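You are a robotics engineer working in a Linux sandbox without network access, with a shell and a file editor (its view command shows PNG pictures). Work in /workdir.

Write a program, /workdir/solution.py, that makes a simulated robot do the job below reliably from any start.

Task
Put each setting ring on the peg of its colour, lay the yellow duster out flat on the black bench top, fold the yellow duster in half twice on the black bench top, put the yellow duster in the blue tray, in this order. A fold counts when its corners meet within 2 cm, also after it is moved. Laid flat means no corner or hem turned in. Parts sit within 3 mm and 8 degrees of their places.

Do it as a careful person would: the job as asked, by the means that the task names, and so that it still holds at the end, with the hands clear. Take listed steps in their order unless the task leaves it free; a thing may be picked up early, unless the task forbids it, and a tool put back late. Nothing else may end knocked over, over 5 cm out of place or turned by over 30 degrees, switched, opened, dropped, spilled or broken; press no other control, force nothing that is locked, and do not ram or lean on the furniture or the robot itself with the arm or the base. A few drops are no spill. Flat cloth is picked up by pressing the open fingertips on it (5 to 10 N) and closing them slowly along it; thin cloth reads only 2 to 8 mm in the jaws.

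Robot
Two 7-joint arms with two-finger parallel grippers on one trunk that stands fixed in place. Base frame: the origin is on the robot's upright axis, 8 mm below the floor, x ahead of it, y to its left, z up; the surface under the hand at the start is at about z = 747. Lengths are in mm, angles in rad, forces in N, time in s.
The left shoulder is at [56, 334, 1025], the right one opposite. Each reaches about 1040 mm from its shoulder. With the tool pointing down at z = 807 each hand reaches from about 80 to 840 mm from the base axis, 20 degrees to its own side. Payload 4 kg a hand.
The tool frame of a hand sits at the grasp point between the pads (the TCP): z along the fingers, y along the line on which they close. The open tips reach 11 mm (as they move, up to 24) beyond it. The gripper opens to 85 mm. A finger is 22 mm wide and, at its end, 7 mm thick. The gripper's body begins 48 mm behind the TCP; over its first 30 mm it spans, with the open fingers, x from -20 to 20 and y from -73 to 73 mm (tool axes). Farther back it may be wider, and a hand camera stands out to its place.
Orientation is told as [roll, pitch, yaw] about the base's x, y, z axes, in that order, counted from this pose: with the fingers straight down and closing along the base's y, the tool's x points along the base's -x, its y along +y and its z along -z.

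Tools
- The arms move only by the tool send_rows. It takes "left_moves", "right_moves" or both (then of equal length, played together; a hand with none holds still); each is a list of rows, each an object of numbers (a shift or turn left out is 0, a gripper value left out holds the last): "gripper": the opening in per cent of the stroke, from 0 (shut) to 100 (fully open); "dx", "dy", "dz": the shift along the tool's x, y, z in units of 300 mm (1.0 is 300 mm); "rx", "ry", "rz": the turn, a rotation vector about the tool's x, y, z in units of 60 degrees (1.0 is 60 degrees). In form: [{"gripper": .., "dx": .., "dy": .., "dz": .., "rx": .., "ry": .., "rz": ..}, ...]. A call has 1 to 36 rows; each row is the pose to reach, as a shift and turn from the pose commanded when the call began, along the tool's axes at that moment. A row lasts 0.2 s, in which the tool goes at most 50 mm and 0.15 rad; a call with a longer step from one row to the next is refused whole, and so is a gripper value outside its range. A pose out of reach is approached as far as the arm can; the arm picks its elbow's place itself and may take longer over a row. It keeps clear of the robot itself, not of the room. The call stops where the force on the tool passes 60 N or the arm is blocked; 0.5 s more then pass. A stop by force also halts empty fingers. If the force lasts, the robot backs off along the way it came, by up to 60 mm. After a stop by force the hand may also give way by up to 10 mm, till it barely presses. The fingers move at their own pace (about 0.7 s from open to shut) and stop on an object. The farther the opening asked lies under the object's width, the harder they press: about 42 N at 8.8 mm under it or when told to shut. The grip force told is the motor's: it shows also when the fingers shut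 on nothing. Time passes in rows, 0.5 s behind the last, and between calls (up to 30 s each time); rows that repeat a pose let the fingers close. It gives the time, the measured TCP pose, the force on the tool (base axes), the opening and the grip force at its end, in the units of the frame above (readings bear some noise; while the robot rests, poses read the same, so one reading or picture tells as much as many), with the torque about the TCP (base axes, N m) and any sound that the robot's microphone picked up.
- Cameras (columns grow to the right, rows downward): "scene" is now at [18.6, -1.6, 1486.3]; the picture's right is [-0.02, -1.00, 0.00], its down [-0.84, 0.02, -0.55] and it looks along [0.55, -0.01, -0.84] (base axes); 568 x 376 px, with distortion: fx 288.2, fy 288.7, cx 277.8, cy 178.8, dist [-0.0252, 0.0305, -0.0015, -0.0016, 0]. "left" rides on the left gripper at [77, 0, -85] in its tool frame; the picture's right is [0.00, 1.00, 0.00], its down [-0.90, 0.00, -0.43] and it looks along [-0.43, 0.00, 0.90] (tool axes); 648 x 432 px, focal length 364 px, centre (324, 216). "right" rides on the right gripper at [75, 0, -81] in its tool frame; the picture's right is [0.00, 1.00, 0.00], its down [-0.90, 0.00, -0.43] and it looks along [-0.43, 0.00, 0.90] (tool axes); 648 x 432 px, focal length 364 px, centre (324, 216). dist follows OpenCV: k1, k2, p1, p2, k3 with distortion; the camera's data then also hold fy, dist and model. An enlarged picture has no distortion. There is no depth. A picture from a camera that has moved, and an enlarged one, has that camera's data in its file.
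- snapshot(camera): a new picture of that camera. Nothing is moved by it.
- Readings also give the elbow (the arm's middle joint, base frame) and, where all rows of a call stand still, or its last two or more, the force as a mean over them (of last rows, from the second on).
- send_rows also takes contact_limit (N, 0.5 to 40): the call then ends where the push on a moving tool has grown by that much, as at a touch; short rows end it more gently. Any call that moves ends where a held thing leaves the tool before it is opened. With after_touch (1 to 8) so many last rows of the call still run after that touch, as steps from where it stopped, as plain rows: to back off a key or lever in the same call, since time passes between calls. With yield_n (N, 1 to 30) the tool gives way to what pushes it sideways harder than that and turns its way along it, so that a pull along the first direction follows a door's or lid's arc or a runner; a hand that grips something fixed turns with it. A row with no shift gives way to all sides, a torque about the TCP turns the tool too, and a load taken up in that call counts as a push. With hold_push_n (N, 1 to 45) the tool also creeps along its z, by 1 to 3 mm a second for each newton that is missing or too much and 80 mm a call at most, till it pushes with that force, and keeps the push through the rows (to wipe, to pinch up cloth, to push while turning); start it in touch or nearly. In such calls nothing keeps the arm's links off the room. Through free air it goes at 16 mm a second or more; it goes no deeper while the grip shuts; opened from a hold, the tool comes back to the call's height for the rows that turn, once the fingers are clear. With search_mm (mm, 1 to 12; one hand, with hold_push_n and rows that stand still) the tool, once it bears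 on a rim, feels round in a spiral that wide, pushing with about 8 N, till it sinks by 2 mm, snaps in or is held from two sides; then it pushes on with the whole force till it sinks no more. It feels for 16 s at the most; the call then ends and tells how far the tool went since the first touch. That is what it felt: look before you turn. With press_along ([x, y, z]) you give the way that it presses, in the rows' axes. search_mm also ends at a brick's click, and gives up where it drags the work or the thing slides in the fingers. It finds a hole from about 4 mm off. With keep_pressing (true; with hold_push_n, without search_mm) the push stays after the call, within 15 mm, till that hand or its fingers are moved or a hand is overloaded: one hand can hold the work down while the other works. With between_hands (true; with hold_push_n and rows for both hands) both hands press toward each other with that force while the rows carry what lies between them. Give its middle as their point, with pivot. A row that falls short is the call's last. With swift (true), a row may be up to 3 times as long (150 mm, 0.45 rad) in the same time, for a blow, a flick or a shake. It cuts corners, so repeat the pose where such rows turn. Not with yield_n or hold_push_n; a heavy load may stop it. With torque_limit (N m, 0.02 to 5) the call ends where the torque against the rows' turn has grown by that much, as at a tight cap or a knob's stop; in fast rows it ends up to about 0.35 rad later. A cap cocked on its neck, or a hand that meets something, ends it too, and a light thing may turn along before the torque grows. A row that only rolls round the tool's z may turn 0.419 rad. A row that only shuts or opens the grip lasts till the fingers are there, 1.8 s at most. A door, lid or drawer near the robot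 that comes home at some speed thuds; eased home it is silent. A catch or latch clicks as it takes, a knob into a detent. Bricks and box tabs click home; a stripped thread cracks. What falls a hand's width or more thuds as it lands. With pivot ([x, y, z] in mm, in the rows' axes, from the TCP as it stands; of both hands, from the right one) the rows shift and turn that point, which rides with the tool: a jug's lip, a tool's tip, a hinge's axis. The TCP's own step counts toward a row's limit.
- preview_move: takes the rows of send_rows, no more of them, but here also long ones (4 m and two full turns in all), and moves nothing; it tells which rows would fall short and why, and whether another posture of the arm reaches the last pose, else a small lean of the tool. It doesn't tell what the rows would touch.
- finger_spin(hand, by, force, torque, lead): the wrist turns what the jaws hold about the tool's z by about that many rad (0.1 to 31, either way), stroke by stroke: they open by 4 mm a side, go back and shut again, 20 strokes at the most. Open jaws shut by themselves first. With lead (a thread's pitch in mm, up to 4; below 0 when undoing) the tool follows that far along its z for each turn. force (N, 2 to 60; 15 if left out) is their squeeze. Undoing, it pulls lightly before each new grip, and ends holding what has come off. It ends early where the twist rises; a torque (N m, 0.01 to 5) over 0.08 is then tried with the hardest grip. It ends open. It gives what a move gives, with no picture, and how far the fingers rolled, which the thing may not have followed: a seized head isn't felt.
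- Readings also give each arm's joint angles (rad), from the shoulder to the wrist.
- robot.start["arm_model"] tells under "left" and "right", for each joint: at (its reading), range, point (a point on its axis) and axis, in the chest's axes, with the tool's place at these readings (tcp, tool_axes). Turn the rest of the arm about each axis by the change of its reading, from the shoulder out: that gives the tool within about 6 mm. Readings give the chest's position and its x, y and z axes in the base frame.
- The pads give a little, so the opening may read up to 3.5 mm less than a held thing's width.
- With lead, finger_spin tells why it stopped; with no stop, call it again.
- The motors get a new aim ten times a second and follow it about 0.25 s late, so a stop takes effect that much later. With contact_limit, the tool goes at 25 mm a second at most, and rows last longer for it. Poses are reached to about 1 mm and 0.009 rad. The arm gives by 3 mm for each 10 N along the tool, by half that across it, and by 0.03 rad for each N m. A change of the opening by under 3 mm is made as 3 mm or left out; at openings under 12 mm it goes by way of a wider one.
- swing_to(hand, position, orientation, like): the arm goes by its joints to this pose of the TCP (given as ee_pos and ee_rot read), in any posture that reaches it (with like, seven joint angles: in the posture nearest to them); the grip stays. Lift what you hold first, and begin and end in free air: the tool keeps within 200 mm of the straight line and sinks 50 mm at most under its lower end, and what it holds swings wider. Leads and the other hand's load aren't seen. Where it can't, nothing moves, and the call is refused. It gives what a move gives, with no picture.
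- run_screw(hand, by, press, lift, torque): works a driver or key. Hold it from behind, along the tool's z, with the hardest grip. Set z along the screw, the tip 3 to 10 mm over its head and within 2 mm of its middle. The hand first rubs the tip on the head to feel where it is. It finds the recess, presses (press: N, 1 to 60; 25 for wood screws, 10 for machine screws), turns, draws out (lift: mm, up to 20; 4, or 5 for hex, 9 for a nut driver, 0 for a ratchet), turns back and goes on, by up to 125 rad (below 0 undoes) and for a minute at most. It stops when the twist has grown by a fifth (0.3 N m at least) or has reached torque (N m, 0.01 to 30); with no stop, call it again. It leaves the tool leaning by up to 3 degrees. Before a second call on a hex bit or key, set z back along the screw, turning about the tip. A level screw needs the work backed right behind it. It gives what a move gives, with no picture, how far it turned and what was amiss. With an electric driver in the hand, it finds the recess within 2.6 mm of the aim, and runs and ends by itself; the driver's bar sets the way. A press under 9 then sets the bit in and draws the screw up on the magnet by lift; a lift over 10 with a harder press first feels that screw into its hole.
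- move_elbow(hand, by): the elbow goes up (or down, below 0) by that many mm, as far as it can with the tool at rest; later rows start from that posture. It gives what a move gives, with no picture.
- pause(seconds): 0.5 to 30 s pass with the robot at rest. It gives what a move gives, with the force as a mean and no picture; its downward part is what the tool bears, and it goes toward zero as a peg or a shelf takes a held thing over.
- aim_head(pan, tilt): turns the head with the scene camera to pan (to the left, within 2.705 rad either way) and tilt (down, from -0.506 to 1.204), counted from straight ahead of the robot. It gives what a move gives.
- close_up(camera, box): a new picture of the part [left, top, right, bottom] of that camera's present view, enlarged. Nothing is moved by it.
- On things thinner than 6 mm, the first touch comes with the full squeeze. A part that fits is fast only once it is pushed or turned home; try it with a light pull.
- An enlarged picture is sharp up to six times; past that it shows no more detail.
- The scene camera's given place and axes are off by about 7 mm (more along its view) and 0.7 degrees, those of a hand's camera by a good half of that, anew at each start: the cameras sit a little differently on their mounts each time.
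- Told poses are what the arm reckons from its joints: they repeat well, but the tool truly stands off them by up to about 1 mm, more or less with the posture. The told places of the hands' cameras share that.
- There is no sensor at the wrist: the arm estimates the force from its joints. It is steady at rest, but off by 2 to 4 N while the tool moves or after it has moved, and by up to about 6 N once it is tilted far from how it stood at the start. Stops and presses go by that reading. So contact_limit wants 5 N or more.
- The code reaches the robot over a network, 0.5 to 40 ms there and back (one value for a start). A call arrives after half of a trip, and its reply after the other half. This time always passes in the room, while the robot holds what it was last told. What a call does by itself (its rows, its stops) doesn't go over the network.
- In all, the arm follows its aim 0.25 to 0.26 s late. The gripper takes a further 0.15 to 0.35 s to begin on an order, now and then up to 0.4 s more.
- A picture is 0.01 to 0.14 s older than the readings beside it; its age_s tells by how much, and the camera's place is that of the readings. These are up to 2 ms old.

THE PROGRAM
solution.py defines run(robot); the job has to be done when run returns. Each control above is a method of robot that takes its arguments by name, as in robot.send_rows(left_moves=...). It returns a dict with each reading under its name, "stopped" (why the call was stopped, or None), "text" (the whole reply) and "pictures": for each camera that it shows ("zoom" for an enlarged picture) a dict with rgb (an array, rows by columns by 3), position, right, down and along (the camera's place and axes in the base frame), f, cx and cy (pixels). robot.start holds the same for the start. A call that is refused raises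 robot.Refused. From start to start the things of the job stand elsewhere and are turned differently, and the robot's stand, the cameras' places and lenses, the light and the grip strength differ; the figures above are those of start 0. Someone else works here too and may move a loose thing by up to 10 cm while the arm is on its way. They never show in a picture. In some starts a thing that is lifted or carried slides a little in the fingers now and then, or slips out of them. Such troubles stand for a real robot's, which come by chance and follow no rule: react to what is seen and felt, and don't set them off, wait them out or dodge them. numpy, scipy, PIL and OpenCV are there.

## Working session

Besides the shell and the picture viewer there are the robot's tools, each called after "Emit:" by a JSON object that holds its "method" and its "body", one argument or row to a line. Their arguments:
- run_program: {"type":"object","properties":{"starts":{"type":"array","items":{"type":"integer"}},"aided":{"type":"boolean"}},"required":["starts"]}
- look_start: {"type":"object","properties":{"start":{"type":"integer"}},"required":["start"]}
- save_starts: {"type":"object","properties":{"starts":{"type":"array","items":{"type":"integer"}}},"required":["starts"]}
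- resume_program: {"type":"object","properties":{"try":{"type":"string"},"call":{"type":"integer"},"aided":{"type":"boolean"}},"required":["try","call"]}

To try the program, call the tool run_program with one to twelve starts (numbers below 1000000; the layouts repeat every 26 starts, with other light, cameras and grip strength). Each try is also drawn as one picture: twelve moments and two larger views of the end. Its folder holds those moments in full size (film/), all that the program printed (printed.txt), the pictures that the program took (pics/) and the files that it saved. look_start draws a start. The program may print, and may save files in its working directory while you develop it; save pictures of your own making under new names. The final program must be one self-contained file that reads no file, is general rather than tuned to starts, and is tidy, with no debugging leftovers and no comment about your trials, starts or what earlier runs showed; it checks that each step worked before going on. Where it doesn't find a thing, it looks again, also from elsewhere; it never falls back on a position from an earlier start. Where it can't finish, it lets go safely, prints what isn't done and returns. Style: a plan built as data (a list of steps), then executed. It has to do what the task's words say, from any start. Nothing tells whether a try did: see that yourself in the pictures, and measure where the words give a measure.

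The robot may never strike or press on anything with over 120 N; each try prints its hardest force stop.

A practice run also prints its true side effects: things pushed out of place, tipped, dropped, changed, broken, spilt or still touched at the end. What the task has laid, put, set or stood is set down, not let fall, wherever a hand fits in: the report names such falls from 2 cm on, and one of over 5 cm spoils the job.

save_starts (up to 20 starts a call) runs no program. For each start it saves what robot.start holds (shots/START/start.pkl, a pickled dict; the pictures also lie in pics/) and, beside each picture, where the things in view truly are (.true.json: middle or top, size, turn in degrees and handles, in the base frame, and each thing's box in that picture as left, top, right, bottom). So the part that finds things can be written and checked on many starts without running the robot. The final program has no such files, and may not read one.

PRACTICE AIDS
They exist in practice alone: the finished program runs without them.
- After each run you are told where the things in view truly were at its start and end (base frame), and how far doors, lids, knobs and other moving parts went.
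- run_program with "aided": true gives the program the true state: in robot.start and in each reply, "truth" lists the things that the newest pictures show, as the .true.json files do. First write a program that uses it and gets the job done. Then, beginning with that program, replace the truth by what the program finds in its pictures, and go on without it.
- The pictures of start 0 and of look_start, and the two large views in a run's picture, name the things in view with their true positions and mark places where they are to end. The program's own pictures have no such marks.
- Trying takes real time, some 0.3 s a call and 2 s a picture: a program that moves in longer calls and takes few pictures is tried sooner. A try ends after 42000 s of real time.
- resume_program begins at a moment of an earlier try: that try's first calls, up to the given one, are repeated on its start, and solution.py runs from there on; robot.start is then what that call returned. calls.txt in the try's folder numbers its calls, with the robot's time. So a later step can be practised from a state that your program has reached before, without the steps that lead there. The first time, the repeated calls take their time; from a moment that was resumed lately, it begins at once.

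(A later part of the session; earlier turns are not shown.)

Emit:
{"method": "run_program", "body": {
  "starts": [104,106,107,108,109,110,112,113,117,119],
  "aided": true
}}

```text
start 104: the program crashed; ended at 1736 s after 801 calls; force stops 0; side effects: none; picture: runs/123_start104/film.png
truly, at the start (base frame, mm): wooden peg stand middle [696.0, 267.0, 751.0], turned 75.0 degrees; white-banded setting ring middle [662.0, 455.0, 739.0], turned 118.0 degrees; blue-banded setting ring middle [471.0, 411.0, 739.0], turned -167.0 degrees; green-banded setting ring middle [348.0, 120.0, 739.0], turned -132.0 degrees; red-banded setting ring middle [406.0, 462.0, 739.0], turned -8.0 degrees; yellow duster middle [745.0, -38.0, 754.0], its own corners [[665.0, 9.0, 733.0], [665.0, -128.0, 733.0], [812.0, -10.0, 758.0], [707.0, 97.0, 733.0]], 23% lying open; black bench top top [636.0, -14.0, 732.0], turned -86.0 degrees; tray top [559.0, -272.0, 736.0], turned -99.0 degrees; blue tray middle [559.0, -272.0, 745.0], turned -99.0 degrees; orange rubber stop middle [480.0, 702.0, 741.0], turned -86.0 degrees; brass thumb nut middle [545.0, 706.0, 740.0], turned -86.0 degrees; brass thumb nut middle [610.0, 711.0, 740.0], turned -86.0 degrees; black clamp bar middle [571.0, 773.0, 737.0], turned -87.0 degrees
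truly, at the end (base frame, mm): wooden peg stand middle [695.0, 267.0, 751.0], turned 75.0 degrees; white-banded setting ring middle [673.0, 185.0, 757.0], turned -154.0 degrees; blue-banded setting ring middle [686.0, 233.0, 757.0], turned -139.0 degrees; green-banded setting ring middle [700.0, 286.0, 757.0], turned -65.0 degrees; red-banded setting ring middle [716.0, 344.0, 757.0], turned 22.0 degrees; yellow duster middle [413.0, 94.0, 734.0], its own corners [[251.0, -96.0, 733.0], [231.0, 253.0, 733.0], [577.0, 283.0, 733.0], [598.0, -61.0, 733.0]], 98% lying open; black bench top top [636.0, -14.0, 732.0], turned -86.0 degrees; tray top [559.0, -272.0, 736.0], turned -99.0 degrees; blue tray middle [559.0, -272.0, 745.0], turned -99.0 degrees; brass thumb nut middle [545.0, 706.0, 740.0], turned -86.0 degrees
# 45 Could not put the white ring on its peg this time: the white ring has shifted in the fingers
# 79 Could not put the blue ring on its peg this time: stopped in row 4 (left hand): the held thing left the tool; the commanded pose is now the measured one
# 125 Could not put the red ring on its peg this time: stopped in row 7 (left hand): the held thing left the tool; the commanded pose is now the measured one
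# 140 Could not put the red ring on its peg this time: stopped in row 4 (left hand): the held thing left the tool; the commanded pose is now the measured one
# 372 Could not fold the duster in half again this time: the corners of the second fold do not meet
# 600 Could not fold the duster in half again this time: the corners of the second fold do not meet
# 655 Could not lay the duster out flat this time: the fingers did not catch the cloth
dev guard

start 106: the program ran to its end; ended at 1157 s after 568 calls; force stops 0; side effects: none; picture: runs/123_start106/film.png
truly, at the start (base frame, mm): wooden peg stand middle [708.0, 314.0, 750.0], turned 77.0 degrees; white-banded setting ring middle [381.0, 311.0, 738.0], turned 66.0 degrees; blue-banded setting ring middle [580.0, 163.0, 738.0], turned 99.0 degrees; green-banded setting ring middle [480.0, 262.0, 738.0], turned 164.0 degrees; red-banded setting ring middle [471.0, 157.0, 738.0], turned 156.0 degrees; yellow duster middle [744.0, 46.0, 755.0], its own corners [[683.0, 96.0, 735.0], [650.0, -27.0, 732.0], [785.0, 75.0, 804.0], [795.0, 161.0, 732.0]], 22% lying open; black bench top top [672.0, -27.0, 731.0], turned -86.0 degrees; tray top [607.0, -284.0, 735.0], turned -85.0 degrees; orange rubber stop middle [507.0, 687.0, 739.0], turned -86.0 degrees; brass thumb nut middle [572.0, 692.0, 739.0], turned -86.0 degrees
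truly, at the end (base frame, mm): wooden peg stand middle [708.0, 313.0, 750.0], turned 77.0 degrees; white-banded setting ring middle [689.0, 230.0, 756.0], turned 111.0 degrees; blue-banded setting ring middle [700.0, 278.0, 756.0], turned 153.0 degrees; green-banded setting ring middle [712.0, 332.0, 756.0], turned -153.0 degrees; red-banded setting ring middle [726.0, 391.0, 756.0], turned -148.0 degrees; yellow duster middle [615.0, -280.0, 739.0], its own corners [[526.0, -199.0, 739.0], [528.0, -202.0, 747.0], [532.0, -199.0, 746.0], [530.0, -195.0, 736.0]], 26% lying open; black bench top top [672.0, -27.0, 731.0], turned -86.0 degrees; tray top [607.0, -284.0, 735.0], turned -85.0 degrees; blue tray middle [607.0, -284.0, 743.0], turned -85.0 degrees; brass thumb nut middle [374.0, 727.0, 739.0], turned -86.0 degrees; orange rubber stop middle [507.0, 687.0, 739.0], turned -86.0 degrees
# 126 Could not lay the duster out flat this time: the fingers did not catch the cloth
# 243 Could not lay the duster out flat this time: the fingers did not catch the cloth
# 333 Could not fold the duster in half again this time: the corners of the second fold do not meet
# 343 Could not lay the duster out flat this time: the duster slipped out of the fingers
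All steps are done.
[8, 5, 10, 6, 9, 13]

start 107: the program ran to its end; ended at 606 s after 356 calls; force stops 0; side effects: none; picture: runs/123_start107/film.png
truly, at the start (base frame, mm): wooden peg stand middle [649.0, 282.0, 764.0], turned 119.0 degrees; white-banded setting ring middle [493.0, 508.0, 752.0], turned 89.0 degrees; blue-banded setting ring middle [476.0, 345.0, 752.0], turned 65.0 degrees; green-banded setting ring middle [618.0, 473.0, 752.0], turned 40.0 degrees; red-banded setting ring middle [414.0, 344.0, 752.0], turned 134.0 degrees; yellow duster middle [741.0, -23.0, 767.0], its own corners [[682.0, 19.0, 746.0], [662.0, -120.0, 746.0], [776.0, 4.0, 807.0], [758.0, 110.0, 746.0]], 20% lying open; black bench top top [639.0, 21.0, 745.0], turned -92.0 degrees; tray top [576.0, -284.0, 749.0], turned -91.0 degrees; orange rubber stop middle [553.0, 749.0, 754.0], turned -92.0 degrees; brass thumb nut middle [618.0, 747.0, 753.0], turned -92.0 degrees; brass thumb nut middle [683.0, 745.0, 753.0], turned -92.0 degrees; blue tray middle [576.0, -284.0, 758.0], turned -91.0 degrees; black clamp bar middle [650.0, 811.0, 750.0], turned -93.0 degrees; grooved saddle middle [652.0, 871.0, 757.0], turned -90.0 degrees
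truly, at the end (base frame, mm): wooden peg stand middle [648.0, 283.0, 764.0], turned 119.0 degrees; white-banded setting ring middle [690.0, 209.0, 770.0], turned 45.0 degrees; blue-banded setting ring middle [666.0, 252.0, 770.0], turned 40.0 degrees; green-banded setting ring middle [639.0, 301.0, 770.0], turned 5.0 degrees; red-banded setting ring middle [609.0, 353.0, 770.0], turned 116.0 degrees; yellow duster middle [583.0, -281.0, 754.0], its own corners [[506.0, -187.0, 751.0], [504.0, -189.0, 752.0], [497.0, -195.0, 755.0], [505.0, -196.0, 756.0]], 26% lying open; black bench top top [639.0, 21.0, 745.0], turned -92.0 degrees; tray top [576.0, -284.0, 749.0], turned -91.0 degrees; blue tray middle [576.0, -284.0, 758.0], turned -91.0 degrees
# 337 Could not see that the rings are still on their pegs this time: no loose blue ring was found
All steps are done.
[3, 9, 8, 10, 12, 8]

start 108: the program ran to its end; ended at 733 s after 356 calls; force stops 0; side effects: none; picture: runs/123_start108/film.png
truly, at the start (base frame, mm): wooden peg stand middle [756.0, 307.0, 756.0], turned -103.0 degrees; white-banded setting ring middle [636.0, 167.0, 744.0], turned 34.0 degrees; blue-banded setting ring middle [582.0, 121.0, 744.0], turned -87.0 degrees; green-banded setting ring middle [509.0, 41.0, 744.0], turned 97.0 degrees; red-banded setting ring middle [538.0, 317.0, 744.0], turned -87.0 degrees; yellow duster middle [734.0, -12.0, 758.0], its own corners [[618.0, 13.0, 737.0], [682.0, -128.0, 737.0], [766.0, 18.0, 794.0], [691.0, 137.0, 759.0]], 22% lying open; black bench top top [691.0, -23.0, 737.0], turned -84.0 degrees; tray top [611.0, -299.0, 741.0], turned -86.0 degrees; blue tray middle [611.0, -299.0, 749.0], turned -86.0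 degrees
truly, at the end (base frame, mm): wooden peg stand middle [756.0, 306.0, 756.0], turned -103.0 degrees; white-banded setting ring middle [775.0, 389.0, 762.0], turned 96.0 degrees; blue-banded setting ring middle [763.0, 340.0, 762.0], turned -25.0 degrees; green-banded setting ring middle [751.0, 287.0, 762.0], turned 166.0 degrees; red-banded setting ring middle [737.0, 228.0, 762.0], turned -54.0 degrees; yellow duster middle [613.0, -307.0, 746.0], its own corners [[517.0, -233.0, 744.0], [517.0, -242.0, 750.0], [520.0, -236.0, 749.0], [519.0, -232.0, 741.0]], 25% lying open; black bench top top [691.0, -23.0, 737.0], turned -84.0 degrees; tray top [611.0, -299.0, 741.0], turned -86.0 degrees; blue tray middle [611.0, -299.0, 749.0], turned -86.0 degrees; brass thumb nut middle [376.0, 724.0, 745.0], turned -84.0 degrees; orange rubber stop middle [510.0, 687.0, 745.0], turned -84.0 degrees
All steps are done.
[10, 6, 9, 3, 6, 13]

start 109: the program ran to its end; ended at 502 s after 279 calls; force stops 0; side effects: none; picture: runs/123_start109/film.png
truly, at the start (base frame, mm): wooden peg stand middle [687.0, 196.0, 762.0], turned 122.0 degrees; white-banded setting ring middle [386.0, 174.0, 750.0], turned -158.0 degrees; blue-banded setting ring middle [613.0, -3.0, 750.0], turned -176.0 degrees; green-banded setting ring middle [560.0, 192.0, 750.0], turned -94.0 degrees; red-banded setting ring middle [574.0, 353.0, 750.0], turned 134.0 degrees; yellow duster middle [712.0, -58.0, 762.0], its own corners [[628.0, -46.0, 744.0], [660.0, -179.0, 744.0], [759.0, -29.0, 744.0], [649.0, 37.0, 744.0]], 25% lying open; black bench top top [658.0, -97.0, 743.0], turned -88.0 degrees; tray top [694.0, -447.0, 747.0], turned -123.0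 degrees; blue tray middle [694.0, -447.0, 755.0], turned -123.0 degrees
truly, at the end (base frame, mm): wooden peg stand middle [685.0, 196.0, 762.0], turned 123.0 degrees; white-banded setting ring middle [730.0, 125.0, 768.0], turned -154.0 degrees; blue-banded setting ring middle [704.0, 167.0, 768.0], turned -171.0 degrees; green-banded setting ring middle [674.0, 213.0, 768.0], turned -96.0 degrees; red-banded setting ring middle [642.0, 264.0, 768.0], turned 119.0 degrees; yellow duster middle [686.0, -455.0, 753.0], its own corners [[655.0, -336.0, 749.0], [652.0, -338.0, 750.0], [648.0, -344.0, 758.0], [663.0, -350.0, 753.0]], 25% lying open; black bench top top [658.0, -97.0, 743.0], turned -88.0 degrees; tray top [694.0, -447.0, 747.0], turned -123.0 degrees; brass thumb nut middle [397.0, 671.0, 751.0], turned -88.0 degrees; orange rubber stop middle [528.0, 625.0, 751.0], turned -88.0 degrees; blue push knob middle [390.0, 741.0, 756.0], turned -88.0 degrees
# 41 Could not put the white ring on its peg this time: the white ring is no longer where it was seen
# 141 Could not lay the duster out flat this time: the fingers did not catch the cloth
All steps are done.
[3, 10, 16, 16, 13, 16]

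start 110: the program crashed; ended at 1864 s after 801 calls; force stops 0; side effects: none; picture: runs/123_start110/film.png
truly, at the start (base frame, mm): wooden peg stand middle [615.0, 225.0, 761.0], turned -57.0 degrees; white-banded setting ring middle [784.0, 464.0, 749.0], turned 170.0 degrees; blue-banded setting ring middle [593.0, 458.0, 749.0], turned 163.0 degrees; green-banded setting ring middle [483.0, 218.0, 749.0], turned -155.0 degrees; red-banded setting ring middle [539.0, 424.0, 749.0], turned 0.0 degrees; yellow duster middle [652.0, -13.0, 766.0], its own corners [[585.0, 2.0, 743.0], [597.0, -118.0, 743.0], [722.0, -19.0, 743.0], [618.0, 112.0, 745.0]], 19% lying open; black bench top top [641.0, 14.0, 742.0], turned -92.0 degrees; tray top [628.0, -373.0, 746.0], turned -94.0 degrees; orange rubber stop middle [557.0, 742.0, 750.0], turned -92.0 degrees; brass thumb nut middle [622.0, 740.0, 750.0], turned -92.0 degrees
truly, at the end (base frame, mm): wooden peg stand middle [613.0, 225.0, 761.0], turned -57.0 degrees; white-banded setting ring middle [567.0, 297.0, 767.0], turned 138.0 degrees; blue-banded setting ring middle [594.0, 255.0, 767.0], turned 129.0 degrees; green-banded setting ring middle [624.0, 209.0, 767.0], turned -159.0 degrees; red-banded setting ring middle [656.0, 158.0, 767.0], turned -26.0 degrees; yellow duster middle [446.0, -46.0, 745.0], its own corners [[292.0, -92.0, 743.0], [285.0, 122.0, 743.0], [519.0, 117.0, 744.0], [539.0, -153.0, 771.0]], 68% lying open; black bench top top [641.0, 14.0, 742.0], turned -92.0 degrees; tray top [628.0, -373.0, 746.0], turned -94.0 degrees; blue tray middle [628.0, -373.0, 754.0], turned -94.0 degrees
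# 159 Could not lay the duster out flat this time: the fingers did not catch the cloth
# 373 Could not lay the duster out flat this time: the duster does not lie flat yet
# 464 Could not fold the duster in half this time: the corners of the first fold do not meet
# 733 Could not lay the duster out flat this time: the duster does not lie flat yet
dev guard

start 112: the program crashed; ended at 1679 s after 801 calls; force stops 0; side effects: none; picture: runs/123_start112/film.png
truly, at the start (base frame, mm): wooden peg stand middle [624.0, 130.0, 760.0], turned -124.0 degrees; white-banded setting ring middle [511.0, 290.0, 748.0], turned -84.0 degrees; blue-banded setting ring middle [461.0, 189.0, 748.0], turned 108.0 degrees; green-banded setting ring middle [716.0, 340.0, 748.0], turned -166.0 degrees; red-banded setting ring middle [413.0, 70.0, 748.0], turned -103.0 degrees; yellow duster middle [774.0, -171.0, 760.0], its own corners [[715.0, -105.0, 744.0], [644.0, -203.0, 742.0], [850.0, -207.0, 742.0], [871.0, -85.0, 742.0]], 28% lying open; black bench top top [651.0, -173.0, 741.0], turned -96.0 degrees; tray top [638.0, -469.0, 745.0], turned -127.0 degrees; blue tray middle [638.0, -469.0, 754.0], turned -127.0 degrees
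truly, at the end (base frame, mm): wooden peg stand middle [623.0, 130.0, 760.0], turned -124.0 degrees; white-banded setting ring middle [670.0, 200.0, 766.0], turned -64.0 degrees; blue-banded setting ring middle [642.0, 159.0, 766.0], turned 145.0 degrees; green-banded setting ring middle [611.0, 113.0, 766.0], turned 145.0 degrees; red-banded setting ring middle [577.0, 64.0, 766.0], turned -60.0 degrees; yellow duster middle [421.0, -152.0, 745.0], its own corners [[266.0, -327.0, 743.0], [262.0, 13.0, 742.0], [527.0, 26.0, 746.0], [465.0, -322.0, 743.0]], 78% lying open; black bench top top [651.0, -173.0, 741.0], turned -96.0 degrees; tray top [638.0, -469.0, 745.0], turned -127.0 degrees; brass thumb nut middle [486.0, 622.0, 749.0], turned -96.0 degrees; blue tray middle [638.0, -469.0, 754.0], turned -127.0 degrees; orange rubber stop middle [611.0, 559.0, 750.0], turned -96.0 degrees; blue push knob middle [488.0, 692.0, 754.0], turned -96.0 degrees
# 80 Could not put the green ring on its peg this time: stopped in row 4 (left hand): the held thing left the tool; the commanded pose is now the measured one
# 162 Could not put the green ring on its peg this time: no loose green ring was found
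# 455 Could not fold the duster in half again this time: the corners of the second fold do not meet
# 468 Could not lay the duster out flat this time: the duster slipped out of the fingers
# 507 Could not lay the duster out flat this time: the duster slipped out of the fingers
# 542 Could not lay the duster out flat this time: the fingers did not catch the cloth
# 551 Could not lay the duster out flat this time: the fingers did not catch the cloth
# 560 Could not lay the duster out flat this time: the fingers did not catch the cloth
# 787 Could not lay the duster out flat this time: the duster does not lie flat yet
# 798 Could not lay the duster out flat this time: the fingers did not catch the cloth
dev guard

start 113: the program ran to its end; ended at 477 s after 264 calls; force stops 0; side effects: none; picture: runs/123_start113/film.png
truly, at the start (base frame, mm): wooden peg stand middle [789.0, 281.0, 753.0], turned 131.0 degrees; white-banded setting ring middle [579.0, 310.0, 741.0], turned -133.0 degrees; blue-banded setting ring middle [624.0, 371.0, 741.0], turned 71.0 degrees; green-banded setting ring middle [484.0, 404.0, 741.0], turned -122.0 degrees; red-banded setting ring middle [524.0, -19.0, 741.0], turned 67.0 degrees; yellow duster middle [706.0, -18.0, 753.0], its own corners [[628.0, 49.0, 735.0], [592.0, -69.0, 734.0], [768.0, -21.0, 735.0], [783.0, 56.0, 738.0]], 25% lying open; black bench top top [627.0, -67.0, 734.0], turned -88.0 degrees; tray top [509.0, -389.0, 738.0], turned -57.0 degrees; blue tray middle [509.0, -389.0, 746.0], turned -57.0 degrees; brass thumb nut middle [557.0, 656.0, 742.0], turned -88.0 degrees; brass thumb nut middle [622.0, 658.0, 742.0], turned -88.0 degrees
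truly, at the end (base frame, mm): wooden peg stand middle [788.0, 282.0, 753.0], turned 131.0 degrees; white-banded setting ring middle [844.0, 218.0, 759.0], turned -146.0 degrees; blue-banded setting ring middle [811.0, 256.0, 759.0], turned 56.0 degrees; green-banded setting ring middle [775.0, 297.0, 759.0], turned -140.0 degrees; red-banded setting ring middle [737.0, 343.0, 759.0], turned 99.0 degrees; yellow duster middle [509.0, -394.0, 743.0], its own corners [[539.0, -282.0, 744.0], [519.0, -276.0, 751.0], [524.0, -273.0, 740.0], [517.0, -278.0, 738.0]], 26% lying open; black bench top top [627.0, -67.0, 734.0], turned -88.0 degrees; tray top [509.0, -389.0, 738.0], turned -57.0 degrees; blue tray middle [509.0, -389.0, 746.0], turned -57.0 degrees; brass thumb nut middle [360.0, 699.0, 742.0], turned -88.0 degrees; orange rubber stop middle [492.0, 653.0, 742.0], turned -88.0 degrees
# 44 Could not put the white ring on its peg this time: stopped in row 5 (left hand): the held thing left the tool; the commanded pose is now the measured one
# 142 Could not lay the duster out flat this time: the fingers did not catch the cloth
All steps are done.
[22, 12, 8, 23, 17, 13]

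start 117: the program crashed; ended at 1964 s after 801 calls; force stops 0; side effects: none; picture: runs/123_start117/film.png
truly, at the start (base frame, mm): wooden peg stand middle [698.0, 140.0, 764.0], turned -162.0 degrees; white-banded setting ring middle [560.0, 312.0, 752.0], turned 52.0 degrees; blue-banded setting ring middle [517.0, 112.0, 752.0], turned 46.0 degrees; green-banded setting ring middle [679.0, 366.0, 752.0], turned 80.0 degrees; red-banded setting ring middle [490.0, 339.0, 752.0], turned -130.0 degrees; yellow duster middle [702.0, -101.0, 762.0], its own corners [[639.0, -11.0, 745.0], [596.0, -147.0, 745.0], [782.0, -119.0, 747.0], [683.0, 5.0, 746.0]], 24% lying open; black bench top top [643.0, -55.0, 745.0], turned -94.0 degrees; tray top [621.0, -309.0, 749.0], turned -96.0 degrees; blue tray middle [621.0, -309.0, 757.0], turned -96.0 degrees; orange rubber stop middle [579.0, 676.0, 753.0], turned -94.0 degrees; brass thumb nut middle [643.0, 672.0, 753.0], turned -94.0 degrees; brass thumb nut middle [708.0, 668.0, 753.0], turned -94.0 degrees
truly, at the end (base frame, mm): wooden peg stand middle [698.0, 140.0, 764.0], turned -162.0 degrees; white-banded setting ring middle [779.0, 167.0, 770.0], turned 41.0 degrees; blue-banded setting ring middle [732.0, 151.0, 770.0], turned 55.0 degrees; green-banded setting ring middle [679.0, 134.0, 770.0], turned 59.0 degrees; red-banded setting ring middle [622.0, 115.0, 770.0], turned -142.0 degrees; yellow duster middle [461.0, 350.0, 747.0], its own corners [[321.0, 544.0, 747.0], [536.0, 491.0, 749.0], [499.0, 177.0, 752.0], [301.0, 192.0, 745.0]], 77% lying open; black bench top top [643.0, -55.0, 745.0], turned -94.0 degrees; tray top [621.0, -309.0, 749.0], turned -96.0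 degrees; orange rubber stop middle [579.0, 676.0, 753.0], turned -94.0 degrees; brass thumb nut middle [643.0, 672.0, 753.0], turned -94.0 degrees; black clamp bar middle [677.0, 735.0, 750.0], turned -95.0 degrees; slide table middle [551.0, 793.0, 755.0], turned -97.0 degrees; grooved saddle middle [681.0, 795.0, 757.0], turned -92.0 degrees
# 94 Could not put the red ring on its peg this time: stopped in row 5 (left hand): the held thing left the tool; the commanded pose is now the measured one
# 248 Could not lay the duster out flat this time: the duster slipped out of the fingers
# 293 Could not lay the duster out flat this time: the fingers did not catch the cloth
# 555 Could not lay the duster out flat this time: the duster does not lie flat yet
# 703 Could not lay the duster out flat this time: stopped in row 11 (right hand): the held thing left the tool; the commanded pose is now the measured one
# 781 Could not lay the duster out flat this time: the right hand fell short of its pose
dev guard

start 119: the program ran to its end; ended at 1544 s after 717 calls; force stops 0; side effects: none; picture: runs/123_start119/film.png
truly, at the start (base frame, mm): wooden peg stand middle [697.0, 156.0, 758.0], turned -121.0 degrees; white-banded setting ring middle [588.0, 272.0, 746.0], turned -135.0 degrees; blue-banded setting ring middle [775.0, 367.0, 746.0], turned 157.0 degrees; green-banded setting ring middle [689.0, 320.0, 746.0], turned -107.0 degrees; red-banded setting ring middle [486.0, 267.0, 746.0], turned 147.0 degrees; yellow duster middle [761.0, -96.0, 761.0], its own corners [[685.0, -15.0, 739.0], [666.0, -175.0, 739.0], [821.0, -80.0, 770.0], [776.0, 17.0, 739.0]], 20% lying open; black bench top top [712.0, -90.0, 739.0], turned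 -94.0 degrees; tray top [717.0, -410.0, 743.0], turned -88.0 degrees
truly, at the end (base frame, mm): wooden peg stand middle [696.0, 157.0, 758.0], turned -121.0 degrees; white-banded setting ring middle [740.0, 230.0, 764.0], turned -108.0 degrees; blue-banded setting ring middle [714.0, 187.0, 764.0], turned 176.0 degrees; green-banded setting ring middle [685.0, 141.0, 764.0], turned -88.0 degrees; red-banded setting ring middle [654.0, 89.0, 764.0], turned 168.0 degrees; yellow duster middle [508.0, -127.0, 745.0], its own corners [[474.0, -16.0, 747.0], [469.0, -20.0, 749.0], [468.0, -10.0, 742.0], [480.0, -9.0, 744.0]], 26% lying open; black bench top top [712.0, -90.0, 739.0], turned -94.0 degrees; tray top [717.0, -410.0, 743.0], turned -88.0 degrees
# 244 Could not put the duster in the tray this time: the folds have come apart
# 268 Could not lay the duster out flat this time: the duster slipped out of the fingers
# 480 Could not fold the duster in half again this time: the corners of the second fold do not meet
# 495 Could not lay the duster out flat this time: stopped in row 15 (right hand): the held thing left the tool; the commanded pose is now the measured one
# 662 Could not put the duster in the tray this time: the tray is no longer where it was seen
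# 679 Could not put the duster in the tray this time: the tray is no longer where it was seen
# 696 Could not put the duster in the tray this time: the tray is no longer where it was seen
# 713 Could not put the duster in the tray this time: the tray is no longer where it was seen
Not done: put the duster in the tray; see that the rings are still on their pegs
[6, 12, 12, 9, 9, 16]
```

```bash
cd /workdir; ls; wc -l src/*; ls tools; ls runs | tail -15
```

```text
__pycache__
pics
runs
shots
solution.py
src
start0
tmp
tools
  108 src/10_head.py
  221 src/20_arms.py
  158 src/30_views.py
  127 src/40_finding.py
  245 src/50_bench.py
  317 src/60_rings.py
  352 src/70_cloth.py
  171 src/75_flat.py
  116 src/78_fold.py
   66 src/80_plan.py
   80 src/base0.py
  104 src/dev.py
 2065 total
aim2.py
all.py
corners.py
data.py
ed.py
exp.sh
f1.py
flat.py
folds.py
full.sh
kinks.py
last.sh
lay.py
layouts.py
lint.py
log.sh
mont.py
pe.sh
pic.py
pick.py
res.sh
seq.py
shp.py
ws.py
118_start86
119_start86
120_start86
121_start86
122_start86
123_start104
123_start106
123_start107
123_start108
123_start109
123_start110
123_start112
123_start113
123_start117
123_start119
```

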